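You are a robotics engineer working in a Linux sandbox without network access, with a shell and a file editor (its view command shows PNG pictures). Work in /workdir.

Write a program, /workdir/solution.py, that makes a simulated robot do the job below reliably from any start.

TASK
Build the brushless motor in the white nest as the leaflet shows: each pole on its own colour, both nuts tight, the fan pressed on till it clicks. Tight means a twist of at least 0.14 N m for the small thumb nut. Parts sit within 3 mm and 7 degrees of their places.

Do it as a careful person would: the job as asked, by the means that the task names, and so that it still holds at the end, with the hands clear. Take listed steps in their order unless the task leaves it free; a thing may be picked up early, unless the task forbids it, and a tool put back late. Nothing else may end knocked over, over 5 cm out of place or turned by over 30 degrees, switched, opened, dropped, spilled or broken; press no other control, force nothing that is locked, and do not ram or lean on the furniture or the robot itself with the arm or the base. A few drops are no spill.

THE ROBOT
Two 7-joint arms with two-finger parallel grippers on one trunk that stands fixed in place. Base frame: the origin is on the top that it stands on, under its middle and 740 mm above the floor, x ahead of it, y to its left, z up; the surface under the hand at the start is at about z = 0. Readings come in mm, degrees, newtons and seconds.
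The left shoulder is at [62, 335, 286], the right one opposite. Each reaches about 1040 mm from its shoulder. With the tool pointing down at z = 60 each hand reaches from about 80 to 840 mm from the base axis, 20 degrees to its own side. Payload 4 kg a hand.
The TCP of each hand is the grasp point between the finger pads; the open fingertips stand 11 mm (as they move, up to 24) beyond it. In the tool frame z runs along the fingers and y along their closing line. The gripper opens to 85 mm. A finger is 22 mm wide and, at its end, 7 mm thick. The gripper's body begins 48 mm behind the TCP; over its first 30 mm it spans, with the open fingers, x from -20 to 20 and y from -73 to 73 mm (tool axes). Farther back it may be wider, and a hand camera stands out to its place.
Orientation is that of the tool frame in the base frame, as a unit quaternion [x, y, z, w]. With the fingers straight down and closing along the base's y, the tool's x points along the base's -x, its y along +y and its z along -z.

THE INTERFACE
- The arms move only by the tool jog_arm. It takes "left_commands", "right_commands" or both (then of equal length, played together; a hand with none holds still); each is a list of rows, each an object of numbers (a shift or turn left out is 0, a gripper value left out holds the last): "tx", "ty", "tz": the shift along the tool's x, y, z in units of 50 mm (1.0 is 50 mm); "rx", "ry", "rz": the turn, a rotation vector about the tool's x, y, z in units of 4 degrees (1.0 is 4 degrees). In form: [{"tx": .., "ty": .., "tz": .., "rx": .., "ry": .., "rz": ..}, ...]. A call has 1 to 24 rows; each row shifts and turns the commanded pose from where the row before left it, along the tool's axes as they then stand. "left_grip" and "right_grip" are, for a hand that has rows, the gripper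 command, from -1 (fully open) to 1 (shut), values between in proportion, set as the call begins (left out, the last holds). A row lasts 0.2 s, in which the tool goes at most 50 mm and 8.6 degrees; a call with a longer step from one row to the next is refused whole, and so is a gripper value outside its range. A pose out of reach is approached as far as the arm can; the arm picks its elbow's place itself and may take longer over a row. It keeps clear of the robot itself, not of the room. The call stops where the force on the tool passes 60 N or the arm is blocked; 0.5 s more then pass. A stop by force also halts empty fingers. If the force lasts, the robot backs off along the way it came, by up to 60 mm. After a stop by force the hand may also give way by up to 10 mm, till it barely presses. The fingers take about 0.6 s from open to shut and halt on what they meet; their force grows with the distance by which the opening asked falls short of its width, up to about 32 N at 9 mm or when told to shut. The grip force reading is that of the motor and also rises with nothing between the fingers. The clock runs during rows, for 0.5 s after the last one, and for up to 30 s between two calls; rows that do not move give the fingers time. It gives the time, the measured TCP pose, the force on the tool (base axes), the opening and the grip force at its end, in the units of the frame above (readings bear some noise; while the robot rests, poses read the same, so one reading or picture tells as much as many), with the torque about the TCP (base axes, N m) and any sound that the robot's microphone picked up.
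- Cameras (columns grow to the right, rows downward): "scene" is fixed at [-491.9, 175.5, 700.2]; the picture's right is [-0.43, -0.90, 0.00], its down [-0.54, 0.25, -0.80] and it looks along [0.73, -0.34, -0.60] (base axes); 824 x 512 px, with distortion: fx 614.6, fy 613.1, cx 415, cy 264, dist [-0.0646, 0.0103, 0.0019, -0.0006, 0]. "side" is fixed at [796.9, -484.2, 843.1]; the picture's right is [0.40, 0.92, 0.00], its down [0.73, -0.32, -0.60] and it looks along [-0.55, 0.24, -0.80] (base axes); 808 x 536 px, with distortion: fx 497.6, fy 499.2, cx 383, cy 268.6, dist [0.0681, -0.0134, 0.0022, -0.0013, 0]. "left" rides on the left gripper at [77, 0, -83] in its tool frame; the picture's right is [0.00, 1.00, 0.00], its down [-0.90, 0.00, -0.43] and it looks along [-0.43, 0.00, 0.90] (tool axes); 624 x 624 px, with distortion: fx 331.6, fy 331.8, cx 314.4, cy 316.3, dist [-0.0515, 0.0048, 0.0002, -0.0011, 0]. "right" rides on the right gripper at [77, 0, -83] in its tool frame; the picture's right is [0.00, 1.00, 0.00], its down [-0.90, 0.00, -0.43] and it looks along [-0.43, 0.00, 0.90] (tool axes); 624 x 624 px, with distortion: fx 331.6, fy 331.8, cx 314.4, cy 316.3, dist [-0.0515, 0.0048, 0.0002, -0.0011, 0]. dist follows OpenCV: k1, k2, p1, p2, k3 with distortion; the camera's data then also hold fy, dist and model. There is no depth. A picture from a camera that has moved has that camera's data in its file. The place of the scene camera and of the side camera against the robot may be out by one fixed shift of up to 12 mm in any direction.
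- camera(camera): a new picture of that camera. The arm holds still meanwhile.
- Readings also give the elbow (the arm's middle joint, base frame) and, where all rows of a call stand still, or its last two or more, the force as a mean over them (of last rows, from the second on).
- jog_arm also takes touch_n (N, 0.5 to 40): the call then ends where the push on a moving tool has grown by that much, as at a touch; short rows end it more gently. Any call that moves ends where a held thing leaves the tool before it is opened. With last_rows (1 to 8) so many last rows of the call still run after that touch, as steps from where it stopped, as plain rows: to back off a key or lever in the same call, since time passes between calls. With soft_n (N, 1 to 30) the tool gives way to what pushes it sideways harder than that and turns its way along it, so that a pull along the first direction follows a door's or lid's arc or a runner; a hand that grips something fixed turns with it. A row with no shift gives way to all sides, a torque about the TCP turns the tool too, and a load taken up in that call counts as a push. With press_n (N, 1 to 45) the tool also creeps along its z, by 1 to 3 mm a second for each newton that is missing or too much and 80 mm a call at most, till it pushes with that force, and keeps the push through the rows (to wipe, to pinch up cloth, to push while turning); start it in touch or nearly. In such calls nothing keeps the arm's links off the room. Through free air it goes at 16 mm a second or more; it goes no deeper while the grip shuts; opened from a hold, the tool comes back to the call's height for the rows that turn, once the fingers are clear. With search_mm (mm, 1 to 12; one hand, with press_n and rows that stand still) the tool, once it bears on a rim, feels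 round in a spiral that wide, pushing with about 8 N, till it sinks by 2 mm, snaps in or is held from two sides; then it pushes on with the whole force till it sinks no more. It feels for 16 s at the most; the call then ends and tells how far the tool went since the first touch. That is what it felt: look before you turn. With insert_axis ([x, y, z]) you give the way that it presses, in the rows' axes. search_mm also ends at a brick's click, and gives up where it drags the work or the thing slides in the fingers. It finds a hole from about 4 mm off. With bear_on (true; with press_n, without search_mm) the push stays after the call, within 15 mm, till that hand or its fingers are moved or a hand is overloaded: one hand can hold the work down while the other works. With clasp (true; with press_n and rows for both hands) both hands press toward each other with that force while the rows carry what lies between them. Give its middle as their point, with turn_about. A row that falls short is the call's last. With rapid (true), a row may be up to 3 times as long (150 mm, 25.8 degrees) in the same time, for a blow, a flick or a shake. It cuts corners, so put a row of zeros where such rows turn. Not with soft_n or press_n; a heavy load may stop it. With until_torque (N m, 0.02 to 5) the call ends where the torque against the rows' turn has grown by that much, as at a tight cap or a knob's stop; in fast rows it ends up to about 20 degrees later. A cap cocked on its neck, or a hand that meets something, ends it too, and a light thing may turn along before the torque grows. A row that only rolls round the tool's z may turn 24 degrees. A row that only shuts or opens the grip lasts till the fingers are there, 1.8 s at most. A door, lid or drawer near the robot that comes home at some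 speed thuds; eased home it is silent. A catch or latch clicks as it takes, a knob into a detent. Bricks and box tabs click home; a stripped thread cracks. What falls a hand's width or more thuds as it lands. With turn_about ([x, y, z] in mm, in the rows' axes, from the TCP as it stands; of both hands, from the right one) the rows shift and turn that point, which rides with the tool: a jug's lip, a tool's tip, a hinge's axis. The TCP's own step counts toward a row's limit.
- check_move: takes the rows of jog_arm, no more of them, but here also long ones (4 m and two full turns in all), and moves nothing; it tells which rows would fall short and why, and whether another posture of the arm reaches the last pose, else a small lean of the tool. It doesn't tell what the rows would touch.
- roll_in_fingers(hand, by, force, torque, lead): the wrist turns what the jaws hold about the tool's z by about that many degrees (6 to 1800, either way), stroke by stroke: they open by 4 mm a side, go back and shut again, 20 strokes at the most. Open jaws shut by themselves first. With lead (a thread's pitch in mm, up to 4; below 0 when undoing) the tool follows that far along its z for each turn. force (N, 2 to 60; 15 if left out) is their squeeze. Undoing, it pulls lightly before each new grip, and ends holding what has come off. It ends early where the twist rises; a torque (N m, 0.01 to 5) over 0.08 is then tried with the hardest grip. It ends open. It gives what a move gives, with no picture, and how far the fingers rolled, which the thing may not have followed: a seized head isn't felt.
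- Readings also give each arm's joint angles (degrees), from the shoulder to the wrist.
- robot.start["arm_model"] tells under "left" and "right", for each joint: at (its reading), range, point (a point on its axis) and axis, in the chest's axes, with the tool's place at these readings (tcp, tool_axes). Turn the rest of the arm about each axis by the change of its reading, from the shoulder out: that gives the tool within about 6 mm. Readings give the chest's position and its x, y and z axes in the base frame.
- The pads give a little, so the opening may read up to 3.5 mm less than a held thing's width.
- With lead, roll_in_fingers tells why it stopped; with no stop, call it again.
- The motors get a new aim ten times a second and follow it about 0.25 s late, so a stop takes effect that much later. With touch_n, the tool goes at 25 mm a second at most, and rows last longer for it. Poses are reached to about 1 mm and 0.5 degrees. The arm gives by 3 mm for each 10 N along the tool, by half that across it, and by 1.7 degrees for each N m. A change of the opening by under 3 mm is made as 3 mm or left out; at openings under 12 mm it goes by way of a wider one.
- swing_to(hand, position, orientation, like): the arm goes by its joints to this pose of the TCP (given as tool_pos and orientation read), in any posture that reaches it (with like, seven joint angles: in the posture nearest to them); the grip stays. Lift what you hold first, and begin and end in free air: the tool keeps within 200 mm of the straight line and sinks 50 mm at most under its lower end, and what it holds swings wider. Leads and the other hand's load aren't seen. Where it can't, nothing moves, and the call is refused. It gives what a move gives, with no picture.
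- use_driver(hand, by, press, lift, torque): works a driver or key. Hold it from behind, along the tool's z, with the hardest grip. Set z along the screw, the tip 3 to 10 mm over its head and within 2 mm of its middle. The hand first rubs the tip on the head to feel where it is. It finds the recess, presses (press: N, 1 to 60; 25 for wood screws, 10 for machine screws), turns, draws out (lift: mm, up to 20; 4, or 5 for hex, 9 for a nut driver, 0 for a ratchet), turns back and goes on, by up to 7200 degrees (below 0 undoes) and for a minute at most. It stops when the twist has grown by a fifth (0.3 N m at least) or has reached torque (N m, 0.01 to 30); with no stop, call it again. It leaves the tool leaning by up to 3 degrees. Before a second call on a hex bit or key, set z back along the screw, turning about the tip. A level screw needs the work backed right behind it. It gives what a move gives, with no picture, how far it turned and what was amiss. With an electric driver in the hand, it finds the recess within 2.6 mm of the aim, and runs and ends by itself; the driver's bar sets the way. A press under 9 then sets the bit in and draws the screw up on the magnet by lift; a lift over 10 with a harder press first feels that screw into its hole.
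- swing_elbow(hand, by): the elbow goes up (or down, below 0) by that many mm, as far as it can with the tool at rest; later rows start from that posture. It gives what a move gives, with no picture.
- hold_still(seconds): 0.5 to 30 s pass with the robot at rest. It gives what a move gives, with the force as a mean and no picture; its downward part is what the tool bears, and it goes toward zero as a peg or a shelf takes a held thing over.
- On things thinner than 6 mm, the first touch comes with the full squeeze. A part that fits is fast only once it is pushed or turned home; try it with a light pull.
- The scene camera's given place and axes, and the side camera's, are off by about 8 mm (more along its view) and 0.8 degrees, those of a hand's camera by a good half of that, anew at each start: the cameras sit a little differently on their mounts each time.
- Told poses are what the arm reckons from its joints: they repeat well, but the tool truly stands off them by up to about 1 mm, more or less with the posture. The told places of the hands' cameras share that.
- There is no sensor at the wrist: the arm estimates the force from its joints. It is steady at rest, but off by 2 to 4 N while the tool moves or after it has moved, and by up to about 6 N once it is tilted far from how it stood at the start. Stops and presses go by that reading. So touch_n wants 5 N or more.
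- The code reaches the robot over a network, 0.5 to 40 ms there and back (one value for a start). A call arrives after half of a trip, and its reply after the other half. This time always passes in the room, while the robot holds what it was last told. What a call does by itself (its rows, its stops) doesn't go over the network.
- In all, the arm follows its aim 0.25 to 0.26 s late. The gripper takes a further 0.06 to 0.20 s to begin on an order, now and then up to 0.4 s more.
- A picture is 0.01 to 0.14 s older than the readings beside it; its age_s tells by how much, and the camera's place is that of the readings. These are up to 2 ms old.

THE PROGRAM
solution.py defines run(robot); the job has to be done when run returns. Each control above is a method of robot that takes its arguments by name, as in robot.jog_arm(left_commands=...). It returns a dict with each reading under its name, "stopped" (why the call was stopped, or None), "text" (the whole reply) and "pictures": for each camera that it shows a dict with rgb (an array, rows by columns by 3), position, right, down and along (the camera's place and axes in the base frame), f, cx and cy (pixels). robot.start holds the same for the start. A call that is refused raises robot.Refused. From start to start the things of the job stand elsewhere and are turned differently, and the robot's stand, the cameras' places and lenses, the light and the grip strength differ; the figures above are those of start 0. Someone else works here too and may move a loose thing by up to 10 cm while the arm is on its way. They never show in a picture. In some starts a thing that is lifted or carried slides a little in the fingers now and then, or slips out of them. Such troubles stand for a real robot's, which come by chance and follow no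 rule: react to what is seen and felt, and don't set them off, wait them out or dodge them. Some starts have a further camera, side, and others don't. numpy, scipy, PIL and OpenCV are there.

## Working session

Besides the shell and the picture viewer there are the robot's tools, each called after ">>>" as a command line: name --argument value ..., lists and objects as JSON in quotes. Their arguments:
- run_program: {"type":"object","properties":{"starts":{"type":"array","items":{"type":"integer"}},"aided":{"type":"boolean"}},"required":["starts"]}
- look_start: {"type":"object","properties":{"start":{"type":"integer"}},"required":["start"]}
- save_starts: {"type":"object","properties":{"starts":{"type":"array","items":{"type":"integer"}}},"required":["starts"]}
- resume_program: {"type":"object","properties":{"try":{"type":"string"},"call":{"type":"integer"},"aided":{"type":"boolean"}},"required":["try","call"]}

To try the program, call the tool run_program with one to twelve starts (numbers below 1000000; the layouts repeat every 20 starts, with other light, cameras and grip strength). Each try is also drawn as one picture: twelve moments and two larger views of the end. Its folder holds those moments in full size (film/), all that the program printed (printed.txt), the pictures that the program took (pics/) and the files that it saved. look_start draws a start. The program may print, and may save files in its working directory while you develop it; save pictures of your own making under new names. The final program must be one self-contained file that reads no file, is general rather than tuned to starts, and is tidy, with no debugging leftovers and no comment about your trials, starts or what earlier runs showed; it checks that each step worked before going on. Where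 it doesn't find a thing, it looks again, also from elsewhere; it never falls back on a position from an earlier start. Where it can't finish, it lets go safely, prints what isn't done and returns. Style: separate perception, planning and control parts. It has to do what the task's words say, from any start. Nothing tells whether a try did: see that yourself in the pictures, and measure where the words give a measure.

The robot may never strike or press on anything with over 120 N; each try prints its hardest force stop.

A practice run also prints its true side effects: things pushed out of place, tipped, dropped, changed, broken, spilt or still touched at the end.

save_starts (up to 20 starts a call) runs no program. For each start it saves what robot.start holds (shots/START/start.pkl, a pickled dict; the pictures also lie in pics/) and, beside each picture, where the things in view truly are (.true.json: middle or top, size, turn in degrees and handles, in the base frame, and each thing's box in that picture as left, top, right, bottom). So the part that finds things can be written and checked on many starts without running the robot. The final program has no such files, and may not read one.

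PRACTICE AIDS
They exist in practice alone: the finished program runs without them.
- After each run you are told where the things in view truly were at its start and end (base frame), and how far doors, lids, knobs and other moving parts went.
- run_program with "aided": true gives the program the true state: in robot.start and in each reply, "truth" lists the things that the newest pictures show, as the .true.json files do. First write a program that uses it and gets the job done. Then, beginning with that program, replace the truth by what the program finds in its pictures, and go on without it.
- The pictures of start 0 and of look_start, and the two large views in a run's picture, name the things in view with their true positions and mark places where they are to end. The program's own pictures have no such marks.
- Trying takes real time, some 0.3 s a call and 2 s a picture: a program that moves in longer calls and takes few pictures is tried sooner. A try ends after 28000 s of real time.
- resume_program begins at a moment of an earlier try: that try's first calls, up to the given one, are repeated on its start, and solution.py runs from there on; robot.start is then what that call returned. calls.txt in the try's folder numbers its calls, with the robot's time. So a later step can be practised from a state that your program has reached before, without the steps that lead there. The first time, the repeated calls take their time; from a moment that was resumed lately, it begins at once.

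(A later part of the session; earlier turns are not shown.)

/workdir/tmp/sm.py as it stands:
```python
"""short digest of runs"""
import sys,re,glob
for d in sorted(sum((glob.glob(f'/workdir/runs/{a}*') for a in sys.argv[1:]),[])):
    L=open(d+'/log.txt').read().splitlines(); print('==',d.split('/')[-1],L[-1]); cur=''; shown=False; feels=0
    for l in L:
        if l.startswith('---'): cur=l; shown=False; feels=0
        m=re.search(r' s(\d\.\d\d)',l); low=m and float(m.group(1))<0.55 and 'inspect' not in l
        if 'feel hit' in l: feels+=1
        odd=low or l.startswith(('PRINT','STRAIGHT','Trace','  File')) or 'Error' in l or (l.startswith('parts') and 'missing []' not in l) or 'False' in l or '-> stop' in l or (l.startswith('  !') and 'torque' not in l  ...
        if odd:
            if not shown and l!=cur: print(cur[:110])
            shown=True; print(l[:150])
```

>>> run_program --starts '[200,202,205,206,207,216]' --aided true

```text
start 200: the program ran to its end; ended at 1279 s after 582 calls; force stops 0; side effects: none; picture: runs/043_start200/film.png
truly, at the start (base frame, mm): front flange middle [158.0, -193.0, 36.0], turned -175.0 degrees; red stator pole middle [679.0, -254.0, 18.0], turned 13.0 degrees; yellow stator pole middle [583.0, -247.0, 18.0], turned 154.0 degrees; blue stator pole middle [549.0, -323.0, 22.0], turned -55.0 degrees; red stator pole middle [402.0, -506.0, 18.0], turned 151.0 degrees; yellow stator pole middle [425.0, -233.0, 22.0], turned -70.0 degrees; blue stator pole middle [337.0, -424.0, 18.0], turned 18.0 degrees; magnet rotor middle [297.0, -21.0, 56.0], turned -45.0 degrees; connection ring middle [95.0, 78.0, 6.0], turned -169.0 degrees; stator housing middle [74.0, 208.0, 24.0], turned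 -28.0 degrees; rear bearing middle [385.0, -115.0, 4.0], turned -170.0 degrees; rear flange middle [529.0, -182.0, 5.0], turned 175.0 degrees; small thumb nut middle [530.0, -399.0, 7.0], turned 165.0 degrees; small thumb nut middle [226.0, -269.0, 7.0], turned 66.0 degrees; cooling fan middle [72.0, -135.0, 8.0], turned -91.0 degrees; leaflet middle [525.0, 82.0, 133.0], turned -51.0 degrees
truly, at the end (base frame, mm): front flange middle [318.0, -177.0, 68.0], turned 135.0 degrees; red stator pole middle [336.0, -182.0, 58.0], turned -15.0 degrees; yellow stator pole middle [332.0, -163.0, 58.0], turned 45.0 degrees; blue stator pole middle [323.0, -194.0, 58.0], turned -75.0 degrees; red stator pole middle [301.0, -172.0, 58.0], turned 164.0 degrees; yellow stator pole middle [305.0, -190.0, 58.0], turned -135.0 degrees; blue stator pole middle [314.0, -158.0, 58.0], turned 104.0 degrees; magnet rotor middle [319.0, -177.0, 64.0], turned -51.0 degrees; connection ring middle [319.0, -176.0, 78.0], turned 134.0 degrees; stator housing middle [319.0, -177.0, 64.0], turned -53.0 degrees; rear bearing middle [319.0, -176.0, 90.0], turned 178.0 degrees; rear flange middle [319.0, -177.0, 93.0], turned 135.0 degrees; small thumb nut middle [344.0, -202.0, 104.0], turned 150.0 degrees; small thumb nut middle [293.0, -151.0, 104.0], turned 43.0 degrees; cooling fan middle [319.0, -177.0, 112.0], turned -39.0 degrees; parts bin middle [-46.0, 760.0, 30.0], turned -42.0 degrees
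582 The motor is built.

start 202: the program ran to its end; ended at 2129 s after 932 calls; force stops 0; side effects: none; picture: runs/043_start202/film.png
truly, at the start (base frame, mm): front flange middle [477.0, 319.0, 36.0], turned -78.0 degrees; red stator pole middle [141.0, -343.0, 18.0], turned -30.0 degrees; yellow stator pole middle [334.0, -342.0, 18.0], turned -94.0 degrees; blue stator pole middle [386.0, -36.0, 18.0], turned -52.0 degrees; red stator pole middle [233.0, -44.0, 18.0], turned -80.0 degrees; yellow stator pole middle [423.0, 58.0, 18.0], turned -161.0 degrees; blue stator pole middle [461.0, -113.0, 18.0], turned 39.0 degrees; magnet rotor middle [395.0, 125.0, 56.0], turned -90.0 degrees; connection ring middle [278.0, 288.0, 6.0], turned -51.0 degrees; stator housing middle [210.0, 202.0, 24.0], turned 19.0 degrees; rear bearing middle [455.0, -382.0, 4.0], turned -134.0 degrees; rear flange middle [202.0, -135.0, 5.0], turned -112.0 degrees; small thumb nut middle [282.0, -351.0, 7.0], turned 79.0 degrees; small thumb nut middle [182.0, -253.0, 7.0], turned -38.0 degrees; cooling fan middle [195.0, 39.0, 8.0], turned 143.0 degrees; leaflet middle [596.0, -35.0, 133.0], turned -88.0 degrees
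truly, at the end (base frame, mm): front flange middle [300.0, -1.0, 68.0], turned -90.0 degrees; red stator pole middle [291.0, 16.0, 58.0], turned 120.0 degrees; yellow stator pole middle [282.0, 0.0, 58.0], turned 179.0 degrees; blue stator pole middle [291.0, -16.0, 58.0], turned -122.0 degrees; red stator pole middle [310.0, -16.0, 58.0], turned -61.0 degrees; yellow stator pole middle [319.0, -1.0, 58.0], turned -1.0 degrees; blue stator pole middle [310.0, 15.0, 58.0], turned 59.0 degrees; magnet rotor middle [300.0, -1.0, 64.0], turned -117.0 degrees; connection ring middle [300.0, -1.0, 78.0], turned -61.0 degrees; stator housing middle [300.0, -1.0, 64.0], turned -25.0 degrees; rear bearing middle [300.0, 0.0, 90.0], turned -26.0 degrees; rear flange middle [300.0, 0.0, 93.0], turned -91.0 degrees; small thumb nut middle [300.0, -37.0, 104.0], turned 2.0 degrees; small thumb nut middle [300.0, 35.0, 104.0], turned 53.0 degrees; cooling fan middle [300.0, -1.0, 112.0], turned 173.0 degrees
86 Trouble: the front flange slipped out of the fingers
169 Trouble: the yellow pole slipped out of the fingers
344 Trouble: the red pole slipped out of the fingers
502 Trouble: the rotor slipped out of the fingers
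705 Trouble: the thumb nut slipped out of the fingers
932 The motor is built.

start 205: the program ran to its end; ended at 1311 s after 594 calls; force stops 0; side effects: none; picture: runs/043_start205/film.png
truly, at the start (base frame, mm): front flange middle [197.0, 489.0, 36.0], turned -140.0 degrees; red stator pole middle [357.0, -182.0, 18.0], turned 38.0 degrees; yellow stator pole middle [228.0, -47.0, 22.0], turned -19.0 degrees; blue stator pole middle [214.0, -233.0, 18.0], turned 177.0 degrees; red stator pole middle [44.0, 74.0, 18.0], turned 103.0 degrees; yellow stator pole middle [62.0, -128.0, 18.0], turned -60.0 degrees; blue stator pole middle [149.0, 133.0, 18.0], turned -69.0 degrees; magnet rotor middle [345.0, 275.0, 56.0], turned -90.0 degrees; connection ring middle [298.0, 500.0, 6.0], turned -100.0 degrees; stator housing middle [394.0, 108.0, 24.0], turned -110.0 degrees; rear bearing middle [165.0, -14.0, 4.0], turned 2.0 degrees; rear flange middle [402.0, -54.0, 5.0], turned -93.0 degrees; small thumb nut middle [116.0, -22.0, 7.0], turned -1.0 degrees; small thumb nut middle [175.0, -240.0, 7.0], turned 91.0 degrees; cooling fan middle [194.0, 316.0, 8.0], turned -52.0 degrees; leaflet middle [571.0, 122.0, 133.0], turned -82.0 degrees
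truly, at the end (base frame, mm): front flange middle [250.0, 150.0, 68.0], turned 90.0 degrees; red stator pole middle [260.0, 134.0, 58.0], turned -61.0 degrees; yellow stator pole middle [232.0, 150.0, 58.0], turned 179.0 degrees; blue stator pole middle [241.0, 134.0, 58.0], turned -121.0 degrees; red stator pole middle [241.0, 167.0, 58.0], turned 119.0 degrees; yellow stator pole middle [269.0, 150.0, 58.0], turned -1.0 degrees; blue stator pole middle [260.0, 167.0, 58.0], turned 60.0 degrees; magnet rotor middle [251.0, 150.0, 64.0], turned -47.0 degrees; connection ring middle [250.0, 150.0, 78.0], turned 180.0 degrees; stator housing middle [251.0, 150.0, 64.0], turned -127.0 degrees; rear bearing middle [251.0, 150.0, 90.0], turned 9.0 degrees; rear flange middle [251.0, 150.0, 93.0], turned -90.0 degrees; small thumb nut middle [251.0, 114.0, 104.0], turned -16.0 degrees; small thumb nut middle [250.0, 186.0, 104.0], turned 55.0 degrees; cooling fan middle [251.0, 150.0, 112.0], turned -83.0 degrees
594 The motor is built.

start 206: the program ran to its end; ended at 1213 s after 536 calls; force stops 0; side effects: none; picture: runs/043_start206/film.png
truly, at the start (base frame, mm): front flange middle [295.0, 221.0, 36.0], turned -85.0 degrees; red stator pole middle [398.0, -255.0, 18.0], turned -56.0 degrees; yellow stator pole middle [400.0, -12.0, 18.0], turned 109.0 degrees; blue stator pole middle [270.0, -23.0, 18.0], turned -172.0 degrees; red stator pole middle [309.0, -72.0, 22.0], turned -118.0 degrees; yellow stator pole middle [505.0, -277.0, 18.0], turned 121.0 degrees; blue stator pole middle [175.0, -141.0, 18.0], turned 180.0 degrees; magnet rotor middle [395.0, 175.0, 56.0], turned -90.0 degrees; connection ring middle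 [167.0, 91.0, 6.0], turned -87.0 degrees; stator housing middle [415.0, 267.0, 24.0], turned 111.0 degrees; rear bearing middle [233.0, -133.0, 4.0], turned -115.0 degrees; rear flange middle [188.0, -51.0, 5.0], turned 59.0 degrees; small thumb nut middle [428.0, -315.0, 7.0], turned 25.0 degrees; small thumb nut middle [289.0, -275.0, 7.0], turned 132.0 degrees; cooling fan middle [383.0, 402.0, 8.0], turned 87.0 degrees; leaflet middle [648.0, 58.0, 133.0], turned -82.0 degrees
truly, at the end (base frame, mm): front flange middle [300.0, 50.0, 68.0], turned -89.0 degrees; red stator pole middle [310.0, 34.0, 58.0], turned -59.0 degrees; yellow stator pole middle [282.0, 51.0, 58.0], turned -179.0 degrees; blue stator pole middle [310.0, 67.0, 58.0], turned 60.0 degrees; red stator pole middle [291.0, 67.0, 58.0], turned 119.0 degrees; yellow stator pole middle [319.0, 51.0, 58.0], turned -1.0 degrees; blue stator pole middle [292.0, 34.0, 58.0], turned -118.0 degrees; magnet rotor middle [301.0, 50.0, 64.0], turned -109.0 degrees; connection ring middle [300.0, 51.0, 78.0], turned -121.0 degrees; stator housing middle [300.0, 51.0, 64.0], turned 172.0 degrees; rear bearing middle [300.0, 50.0, 90.0], turned -121.0 degrees; rear flange middle [301.0, 50.0, 93.0], turned 90.0 degrees; small thumb nut middle [300.0, 86.0, 104.0], turned 111.0 degrees; small thumb nut middle [301.0, 14.0, 104.0], turned 73.0 degrees; cooling fan middle [301.0, 50.0, 112.0], turned 68.0 degrees
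536 The motor is built.

start 207: the program ran to its end; ended at 1352 s after 646 calls; force stops 0; side effects: none; picture: runs/043_start207/film.png
truly, at the start (base frame, mm): front flange middle [270.0, 153.0, 36.0], turned 12.0 degrees; red stator pole middle [265.0, -379.0, 18.0], turned 10.0 degrees; yellow stator pole middle [380.0, -45.0, 18.0], turned 1.0 degrees; blue stator pole middle [155.0, -57.0, 18.0], turned 174.0 degrees; red stator pole middle [122.0, 74.0, 18.0], turned -165.0 degrees; yellow stator pole middle [441.0, 106.0, 18.0], turned -136.0 degrees; blue stator pole middle [442.0, 66.0, 18.0], turned -68.0 degrees; magnet rotor middle [395.0, 175.0, 56.0], turned -90.0 degrees; connection ring middle [468.0, 267.0, 6.0], turned 119.0 degrees; stator housing middle [338.0, 337.0, 24.0], turned -133.0 degrees; rear bearing middle [210.0, 9.0, 4.0], turned -111.0 degrees; rear flange middle [427.0, -283.0, 5.0], turned -162.0 degrees; small thumb nut middle [225.0, -274.0, 7.0], turned 73.0 degrees; small thumb nut middle [414.0, -147.0, 7.0], turned 143.0 degrees; cooling fan middle [173.0, 310.0, 8.0], turned -156.0 degrees; leaflet middle [608.0, -9.0, 133.0], turned -88.0 degrees
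truly, at the end (base frame, mm): front flange middle [300.0, 50.0, 68.0], turned 90.0 degrees; red stator pole middle [291.0, 66.0, 58.0], turned 119.0 degrees; yellow stator pole middle [319.0, 49.0, 58.0], turned -1.0 degrees; blue stator pole middle [291.0, 34.0, 58.0], turned -120.0 degrees; red stator pole middle [309.0, 34.0, 58.0], turned -61.0 degrees; yellow stator pole middle [282.0, 50.0, 58.0], turned 178.0 degrees; blue stator pole middle [310.0, 66.0, 58.0], turned 59.0 degrees; magnet rotor middle [300.0, 50.0, 64.0], turned -63.0 degrees; connection ring middle [300.0, 50.0, 78.0], turned 89.0 degrees; stator housing middle [301.0, 50.0, 64.0], turned -174.0 degrees; rear bearing middle [300.0, 49.0, 90.0], turned -111.0 degrees; rear flange middle [301.0, 49.0, 93.0], turned -91.0 degrees; small thumb nut middle [301.0, 86.0, 104.0], turned 50.0 degrees; small thumb nut middle [300.0, 14.0, 104.0], turned 152.0 degrees; cooling fan middle [300.0, 50.0, 112.0], turned 180.0 degrees
646 The motor is built.

start 216: the program ran to its end; ended at 2104 s after 875 calls; force stops 0; side effects: none; picture: runs/043_start216/film.png
truly, at the start (base frame, mm): front flange middle [276.0, 154.0, 36.0], turned 41.0 degrees; red stator pole middle [117.0, -230.0, 18.0], turned -133.0 degrees; yellow stator pole middle [-60.0, -149.0, 18.0], turned 142.0 degrees; blue stator pole middle [144.0, 132.0, 18.0], turned -156.0 degrees; red stator pole middle [-85.0, 38.0, 18.0], turned 99.0 degrees; yellow stator pole middle [240.0, -133.0, 18.0], turned 153.0 degrees; blue stator pole middle [23.0, -218.0, 18.0], turned 170.0 degrees; magnet rotor middle [332.0, 57.0, 56.0], turned -135.0 degrees; connection ring middle [435.0, 26.0, 6.0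], turned -68.0 degrees; stator housing middle [401.0, 245.0, 24.0], turned -111.0 degrees; rear bearing middle [217.0, -47.0, 4.0], turned -90.0 degrees; rear flange middle [-129.0, -244.0, 5.0], turned 150.0 degrees; small thumb nut middle [42.0, 63.0, 7.0], turned 35.0 degrees; small thumb nut middle [108.0, 91.0, 7.0], turned -147.0 degrees; cooling fan middle [375.0, 366.0, 8.0], turned 178.0 degrees; leaflet middle [458.0, -167.0, 133.0], turned -137.0 degrees
truly, at the end (base frame, mm): front flange middle [176.0, 35.0, 68.0], turned 46.0 degrees; red stator pole middle [171.0, 17.0, 58.0], turned -105.0 degrees; yellow stator pole middle [189.0, 22.0, 58.0], turned -45.0 degrees; blue stator pole middle [194.0, 41.0, 58.0], turned 16.0 degrees; red stator pole middle [181.0, 53.0, 58.0], turned 74.0 degrees; yellow stator pole middle [163.0, 49.0, 58.0], turned 135.0 degrees; blue stator pole middle [158.0, 30.0, 58.0], turned -165.0 degrees; magnet rotor middle [177.0, 36.0, 64.0], turned -147.0 degrees; connection ring middle [176.0, 35.0, 78.0], turned -74.0 degrees; stator housing middle [176.0, 35.0, 64.0], turned 150.0 degrees; rear bearing middle [177.0, 36.0, 90.0], turned -75.0 degrees; rear flange middle [177.0, 36.0, 93.0], turned -134.0 degrees; small thumb nut middle [151.0, 10.0, 104.0], turned 9.0 degrees; small thumb nut middle [202.0, 61.0, 104.0], turned 174.0 degrees; cooling fan middle [177.0, 36.0, 112.0], turned 45.0 degrees; parts bin middle [124.0, -590.0, 30.0], turned -132.0 degrees
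248 Trouble: the blue pole slipped out of the fingers
362 Trouble: no red pole was found that a hand can take
409 Trouble: no red pole was found that a hand can take
455 Trouble: no red pole was found that a hand can take
875 The motor is built.
```

```bash
cd /workdir && python3 tmp/sm.py 043 | grep -v "measure_load front\|^--- .* fan . .*pitch 0 \|^PRINT.*built" | cut -c1-135; grep -h "nest_in" runs/043*/log.txt | awk '{print $(NF-1),$NF}' | sort | head -5 | tr '\n' ';'; grep -h -A6 "^--- .* housing" runs/043*/log.txt | grep "nest_in\|feel" | cut -c1-90
```

```text
== 043_start200 END 582 t1279 real 2026
--- 72 t160 front flange l [ 158. -193.   37.] pitch 0 lev1 w56/72 c14
--- 195 t371 red pole r [ 402. -506.   18.] pitch 0 lev1 w12/28 c6
    222 check red pole False [-0.6 -0.3 -0. ] -0.5deg s0.36 l68 truth-est [-3.9  2.   0. ] dyaw -0 tilt 12
STRAIGHTEN 229 red pole
--- 314 t556 housing r [ 74. 208.  24.] -> stop [230. 100.   0.] tilt 0 pitch -10 lev1 w56/72 c17
--- 355 t636 bearing r [ 385. -115.    4.] pitch 0 lev1 w22/38 c3
  ! 402 jog_a r  at [ 318.9 -176.9  117.3] F [ 0.8 -0.5  1.7] w 10.5 t 686.4 stopped in row 1 (right hand): the held thing left the too
== 043_start202 END 932 t2129 real 2681
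--- 71 t166 front flange l [477. 318.  36.] pitch 0 lev1 w56/72 c13
  ! 86 swing l  at [473.5 229.5  78.9] F [ 0.9 -1.5  1.4] w 42.1 t 223.7 stopped (left hand): the held thing left the tool; the command
PRINT 86 Trouble: the front flange slipped out of the fingers
--- 156 t395 yellow pole l [424.  58.  18.] pitch 0 lev1 w12/28 c2
  ! 169 swing l  at [291.3   2.1 164.4] F [-0.1  0.8 -0.1] w 0.0 t 411.1 stopped (left hand): the held thing left the tool; the command
PRINT 169 Trouble: the yellow pole slipped out of the fingers
--- 309 t679 red pole r [ 142. -343.   18.] -> stop [130. -40.   0.] tilt 0 pitch -40 lev1 w24/40 c34
--- 332 t723 red pole r [130. -40.  18.] pitch 0 lev1 w12/28 c7
  ! 344 swing r  at [130.1 -38.8  63.7] F [-0.4  1.9 -1.9] w 0.0 t 742.7 stopped (right hand): the held thing left the tool; the comman
PRINT 344 Trouble: the red pole slipped out of the fingers
--- 389 t842 yellow pole l [440. -81.   6.] -> stop [390. 240.   0.] tilt 0 pitch -20 lev1 w24/40 c32
--- 437 t936 red pole l [141. -20.   6.] -> stop [  70. -120.    0.] tilt 0 pitch -20 lev1 w24/40 c37
    448 measure_load red pole: [ 0.8 -0.   0. ] 0.4deg s0.24 l138
    455 measure_load red pole: [-0.   0.   0.4] 0.6deg s0.17 l138
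    455 measure_load red pole: [-0.1  0.   0.1] 0.7deg s0.15 l138
    455 measure_load red pole: [-1.3  0.   2.9] 0.2deg s0.17 l135
    455 measure_load red pole: [0. 0. 0.] 0.0deg s0.00 l102
--- 491 t1031 rotor l [396. 126.  56.] pitch 0 lev1 w6/22 c3
  ! 502 jog_a l  at [395.4 124.9 143.6] F [-0.2  0.4 -2. ] w 0.0 t 1046.8 stopped in row 2 (left hand): the held thing left the tool; t
PRINT 502 Trouble: the rotor slipped out of the fingers
--- 693 t1360 thumb nut l [ 183. -253.    6.] pitch 0 lev1 w20/36 c9
  ! 705 swing l  at [ 259.9 -164.5  104. ] F [ 2.4 -0.1 -0.5] w 5.9 t 1384.2 stopped (left hand): the held thing left the tool; the com
PRINT 705 Trouble: the thumb nut slipped out of the fingers
--- 807 t1759 thumb nut l [146.  19.  10.] -> stop [290. 140.   0.] tilt 0 pitch -20 lev1 w20/36 c37
    915 feel hit [300.   -0.3 144.3] F[1. 1. 1.]
== 043_start205 END 594 t1311 real 2029
--- 70 t166 front flange r [197. 489.  36.] -> stop [ 10. 180.   0.] tilt 0 pitch 40 lev1 w9.5/26 c45
--- 91 t226 front flange r [ 10. 180.  36.] pitch 0 lev1 w56/72 c15
--- 239 t452 red pole r [43. 75. 18.] -> stop [ 50. 180.   0.] tilt 0 pitch -10 lev1 w24/40 c26
    563 measure_load fan: [-0.  -0.   0.2] 0.2deg s0.38 l135
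== 043_start206 END 536 t1213 real 1826
--- 70 t165 front flange r [296. 221.  37.] pitch 0 lev1 w56/72 c11
    508 measure_load fan: [-0. -0.  0.] 0.1deg s0.17 l134
    508 measure_load fan: [-0.2  0.   0.3] 0.1deg s0.17 l134
    508 measure_load fan: [ 2.1 -0.   1.2] 0.1deg s0.19 l136
    508 measure_load fan: [0. 0. 0.] 0.0deg s0.00 l136
== 043_start207 END 646 t1352 real 2090
--- 70 t166 front flange r [271. 153.  36.] -> stop [130. 180.   0.] tilt 0 pitch 0 lev1 w9.5/26 c30
--- 90 t217 front flange r [130. 180.  36.] pitch 0 lev1 w56/72 c13
--- 230 t418 red pole r [ 265. -379.   18.] -> stop [ 370. -400.    0.] tilt 0 pitch -20 lev1 w24/40 c22
--- 250 t446 red pole r [ 370. -400.   18.] pitch 0 lev1 w12/28 c5
    275 check yellow pole False [-1.8 -0.6 -0. ] 0.4deg s0.25 l48 truth-est [ 2.9 -0.8  0. ] dyaw 0 tilt 11
STRAIGHTEN 282 yellow pole
--- 369 t642 bearing l [210.   9.   3.] pitch 0 lev1 w22/38 c3
    411 feel hit [300.2  49.2 142.4] F[1. 2. 2.]
--- 553 t1231 fan r [173. 310.   7.] -> stop [130. 180.   0.] tilt 0 pitch -10 lev1 w44/60 c18
    592 measure_load fan: [-0.  -0.   0.1] 0.1deg s0.34 l134
    592 measure_load fan: [-0.1 -0.   0.3] 0.2deg s0.32 l135
    592 measure_load fan: [ 1.4 -0.   2.5] 0.1deg s0.32 l135
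    592 measure_load fan: [0. 0. 0.] 0.0deg s0.00 l130
    608 feel hit [0.9 0.5 8.9] F[-2. -1.  4.]
    614 feel hit [ 0.7 -0.7  9.2] F[-1. -1.  2.]
    620 feel hit [-0.4  0.3  1.7] F[-1.  0.  3.]
    628 feel hit [300.4  50.1 144.7] F[-2.  0.  3.]
== 043_start216 END 875 t2104 real 2802
--- 71 t171 front flange r [276. 153.  37.] pitch 0 lev1 w56/72 c12
--- 142 t316 red pole l [ 116. -231.   18.] -> stop [310. -60.   0.] tilt 0 pitch -10 lev1 w24/40 c22
--- 209 t428 blue pole l [  22. -219.   18.] -> stop [310. -60.   0.] tilt 0 pitch 40 lev1 w12/28 c33
--- 235 t481 blue pole l [310. -60.  18.] pitch 0 lev1 w12/28 c5
  ! 248 swing l  at [199.4  -6.7 147.7] F [-2.4 -1.7 -0.8] w 0.0 t 504.2 stopped (left hand): the held thing left the tool; the command
PRINT 248 Trouble: the blue pole slipped out of the fingers
--- 293 t606 blue pole r [272.  -1.   6.] -> stop [254. 151.   6.] tilt 90 pitch 20 lev1 w36/52 c42
    304 measure_load blue pole: [1.  0.2 0. ] 0.3deg s0.38 l63
    308 measure_load blue pole: [-0.   0.  -1.3] -1.9deg s0.38 l60
--- 315 t664 blue pole r [270. 160.   6.] -> stop [210. 200.   0.] tilt 0 pitch -20 lev1 w24/40 c23
--- 336 t710 blue pole r [210. 200.  18.] pitch 0 lev1 w12/28 c6
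PRINT 362 Trouble: no red pole was found that a hand can take
PRINT 409 Trouble: no red pole was found that a hand can take
PRINT 455 Trouble: no red pole was found that a hand can take
--- 502 t1144 red pole l [-86.  38.  18.] -> stop [-170.   60.    0.] tilt 0 pitch 60 lev1 w12/28 c65
--- 554 t1260 rotor l [333.  56.  56.] pitch 0 lev1 w6/22 c2
    575 check rotor True [-0.   0.2 -0. ] 0.0deg s0.51 l76 truth-est [ 0.2 -0.4  0. ] dyaw 0 tilt 0
--- 601 t1324 housing l [401. 244.  24.] pitch 0 lev1 w56/72 c6
    612 measure_load housing: [ 0.3 -0.   0.2] -0.0deg s0.53 l354
--- 623 t1357 bearing l [217. -47.   4.] pitch 0 lev1 w22/38 c3
  ! 670 jog_a l  at [175.9  35.1 117.3] F [-0.5 -0.5  0.2] w 9.6 t 1410.0 stopped in row 1 (left hand): the held thing left the tool; t
--- 672 t1411 rear flange l [-129. -244.    5.] -> stop [ 150. -220.    0.] tilt 0 pitch -10 lev1 w56/72 c31
--- 680 t1429 rear flange l [-129. -244.    5.] -> stop [ 210. -140.    0.] tilt 0 pitch 10 lev1 w56/72 c33
--- 723 t1511 thumb nut r [108.  90.   7.] pitch 0 lev1 w20/36 c10
    742 measure_load thumb nut: [0. 0. 0.] 0.0deg s0.00 l88
    742 measure_load thumb nut: [0. 0. 0.] 0.0deg s0.00 l88
s0.81 l88;s0.83 l96;s0.84 l213;s0.84 l82;s0.84 l87;    331 feel hit [231.1  98.1  37. ] F[ 0. -2.  2.]
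    347 nest_in nest: [ 0.1 -0.2 -0. ] 0.0deg s1.00 l93
    351 feel hit [0.2 0.1 0.4] F[ 2. -0.  3.]
    608 nest_in nest: [-0.1 -0.2 -0. ] -0.2deg s0.98 l94
    612 feel hit [-0.2 -0.3  0.4] F[-2.  1.  0.]
    349 nest_in nest: [ 0.5  0.  -0. ] 0.2deg s1.00 l80
    353 feel hit [-0.4 -0.1  0.1] F[2. 1. 3.]
    303 nest_in nest: [ 0.3  0.2 -0. ] -0.1deg s1.00 l87
    307 feel hit [ 0.1 -0.3  0.3] F[-2.  1.  1.]
    361 nest_in nest: [ 0.4 -0.1 -0. ] -0.1deg s1.00 l84
    365 feel hit [-0.1 -0.2  0.4] F[1. 1. 4.]
    615 nest_in nest: [ 0.6  0.3 -0. ] 0.2deg s0.84 l82
    619 feel hit [-0.2 -0.1 -0.2] F[-1. -0.  0.]
```

```bash
cd /workdir && grep -n "^parts\|^---\|PRINT" runs/043_start216/log.txt | cut -c1-150 | head -32; ls runs/043_start216/st | sort -n | tr '\n' ' '; sed -n '/--- 672/,/--- 680/p' runs/043_start216/log.txt | cut -c1-150; sed -n '/^67[3-9] \|^68[0-2] /p' runs/043_start216/moves.txt | cut -c1-130
```

```text
3:parts 71 missing [] lying []
5:--- 71 t171 front flange r [276. 153.  37.] pitch 0 lev1 w56/72 c12
13:--- 93 t230 blue pole r [144. 132.  18.] pitch 0 lev1 w12/28 c8
20:--- 116 t270 yellow pole l [ 238. -133.   18.] pitch 0 lev1 w12/28 c5
27:--- 142 t316 red pole l [ 116. -231.   18.] -> stop [310. -60.   0.] tilt 0 pitch -10 lev1 w24/40 c22
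33:--- 163 t362 red pole l [310. -60.  18.] pitch 0 lev1 w12/28 c4
40:--- 184 t391 yellow pole l [ -62. -150.   18.] pitch 0 lev1 w12/28 c7
48:--- 209 t428 blue pole l [  22. -219.   18.] -> stop [310. -60.   0.] tilt 0 pitch 40 lev1 w12/28 c33
54:--- 235 t481 blue pole l [310. -60.  18.] pitch 0 lev1 w12/28 c5
59:PRINT 248 Trouble: the blue pole slipped out of the fingers
67:parts 293 missing [] lying [('blue pole', array([272.,  -1.,   6.]))]
68:--- 293 t606 blue pole r [272.  -1.   6.] -> stop [254. 151.   6.] tilt 90 pitch 20 lev1 w36/52 c42
74:--- 315 t664 blue pole r [270. 160.   6.] -> stop [210. 200.   0.] tilt 0 pitch -20 lev1 w24/40 c23
80:--- 336 t710 blue pole r [210. 200.  18.] pitch 0 lev1 w12/28 c6
88:PRINT 362 Trouble: no red pole was found that a hand can take
96:parts 409 missing [] lying []
97:PRINT 409 Trouble: no red pole was found that a hand can take
105:parts 455 missing [] lying []
106:PRINT 455 Trouble: no red pole was found that a hand can take
114:parts 502 missing [] lying []
115:--- 502 t1144 red pole l [-86.  38.  18.] -> stop [-170.   60.    0.] tilt 0 pitch 60 lev1 w12/28 c65
121:--- 524 t1206 red pole l [-170.   60.   18.] pitch 0 lev1 w12/28 c8
129:--- 551 t1252 rotor l [332.  56.  56.] pitch 0 lev1 w6/22 c3
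131:--- 554 t1260 rotor l [333.  56.  56.] pitch 0 lev1 w6/22 c2
139:--- 575 t1287 connection ring l [435.  26.   7.] pitch 0 lev1 w48/64 c12
141:--- 579 t1296 connection ring l [434.  26.   7.] pitch 0 lev1 w48/64 c11
149:--- 601 t1324 housing l [401. 244.  24.] pitch 0 lev1 w56/72 c6
157:--- 623 t1357 bearing l [217. -47.   4.] pitch 0 lev1 w22/38 c3
169:--- 672 t1411 rear flange l [-129. -244.    5.] -> stop [ 150. -220.    0.] tilt 0 pitch -10 lev1 w56/72 c31
170:--- 680 t1429 rear flange l [-129. -244.    5.] -> stop [ 210. -140.    0.] tilt 0 pitch 10 lev1 w56/72 c33
176:--- 701 t1486 rear flange l [ 210. -140.    4.] pitch 0 lev1 w56/72 c7
184:--- 723 t1511 thumb nut r [108.  90.   7.] pitch 0 lev1 w20/36 c10
71.pkl 93.pkl 116.pkl 142.pkl 184.pkl 209.pkl 248.pkl 293.pkl 362.pkl 409.pkl 455.pkl 502.pkl 551.pkl 575.pkl 601.pkl 623.pkl 672.pkl 723.pkl 779.pkl 830.pkl 870.pkl --- 672 t1411 rear flange l [-129. -244.    5.] -> stop [ 150. -220.    0.] tilt 0 pitch -10 lev1 w56/72 c31
--- 680 t1429 rear flange l [-129. -244.    5.] -> stop [ 210. -140.    0.] tilt 0 pitch 10 lev1 w56/72 c33
673 jog_a l {'left_grip': -0.69} at [175.5  35.5 150. ] F [-0.4 -0.3 -1. ] w 72.0 t 1418.9  
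674 swing l  at [154.5  88.  380.2] F [-0.3 -0.1 -0.4] w 72.0 t 1422.8  
675 swing l  at [-118.2 -230.4  560.8] F [ 1.4  0.4 -1.3] w 72.0 t 1426.1  
677 swing l  at [-131.2 -289.3  314.7] F [-1.1  0.3 -0.8] w 72.0 t 1427.9  
679 swing l  at [-130.3 -282.5  187.5] F [-1.   0.2  0.5] w 72.0 t 1429.2  
681 jog_a l {'left_grip': -0.69} at [-130.3 -282.6  187.9] F [-1.1  0.3  0.4] w 72.0 t 1456.2  
682 swing l  at [-118.1 -245.1   65.6] F [-1.7 -0.7  0.1] w 72.0 t 1464.0  
```

```bash
cd /workdir; wc -l src/*.py; ls runs | tail -20
```

```text
   162 src/a_base.py
   258 src/b_vision.py
   234 src/c_models.py
   338 src/c_search.py
   509 src/d_plan.py
   152 src/e_control.py
   409 src/f_job.py
  2062 total
040_start181
040_start183
040_start184
040_start189
040_start191
040_start193
041_start203
041_start211
042_start201
042_start204
042_start209
042_start213
042_start214
042_start217
043_start200
043_start202
043_start205
043_start206
043_start207
043_start216
```

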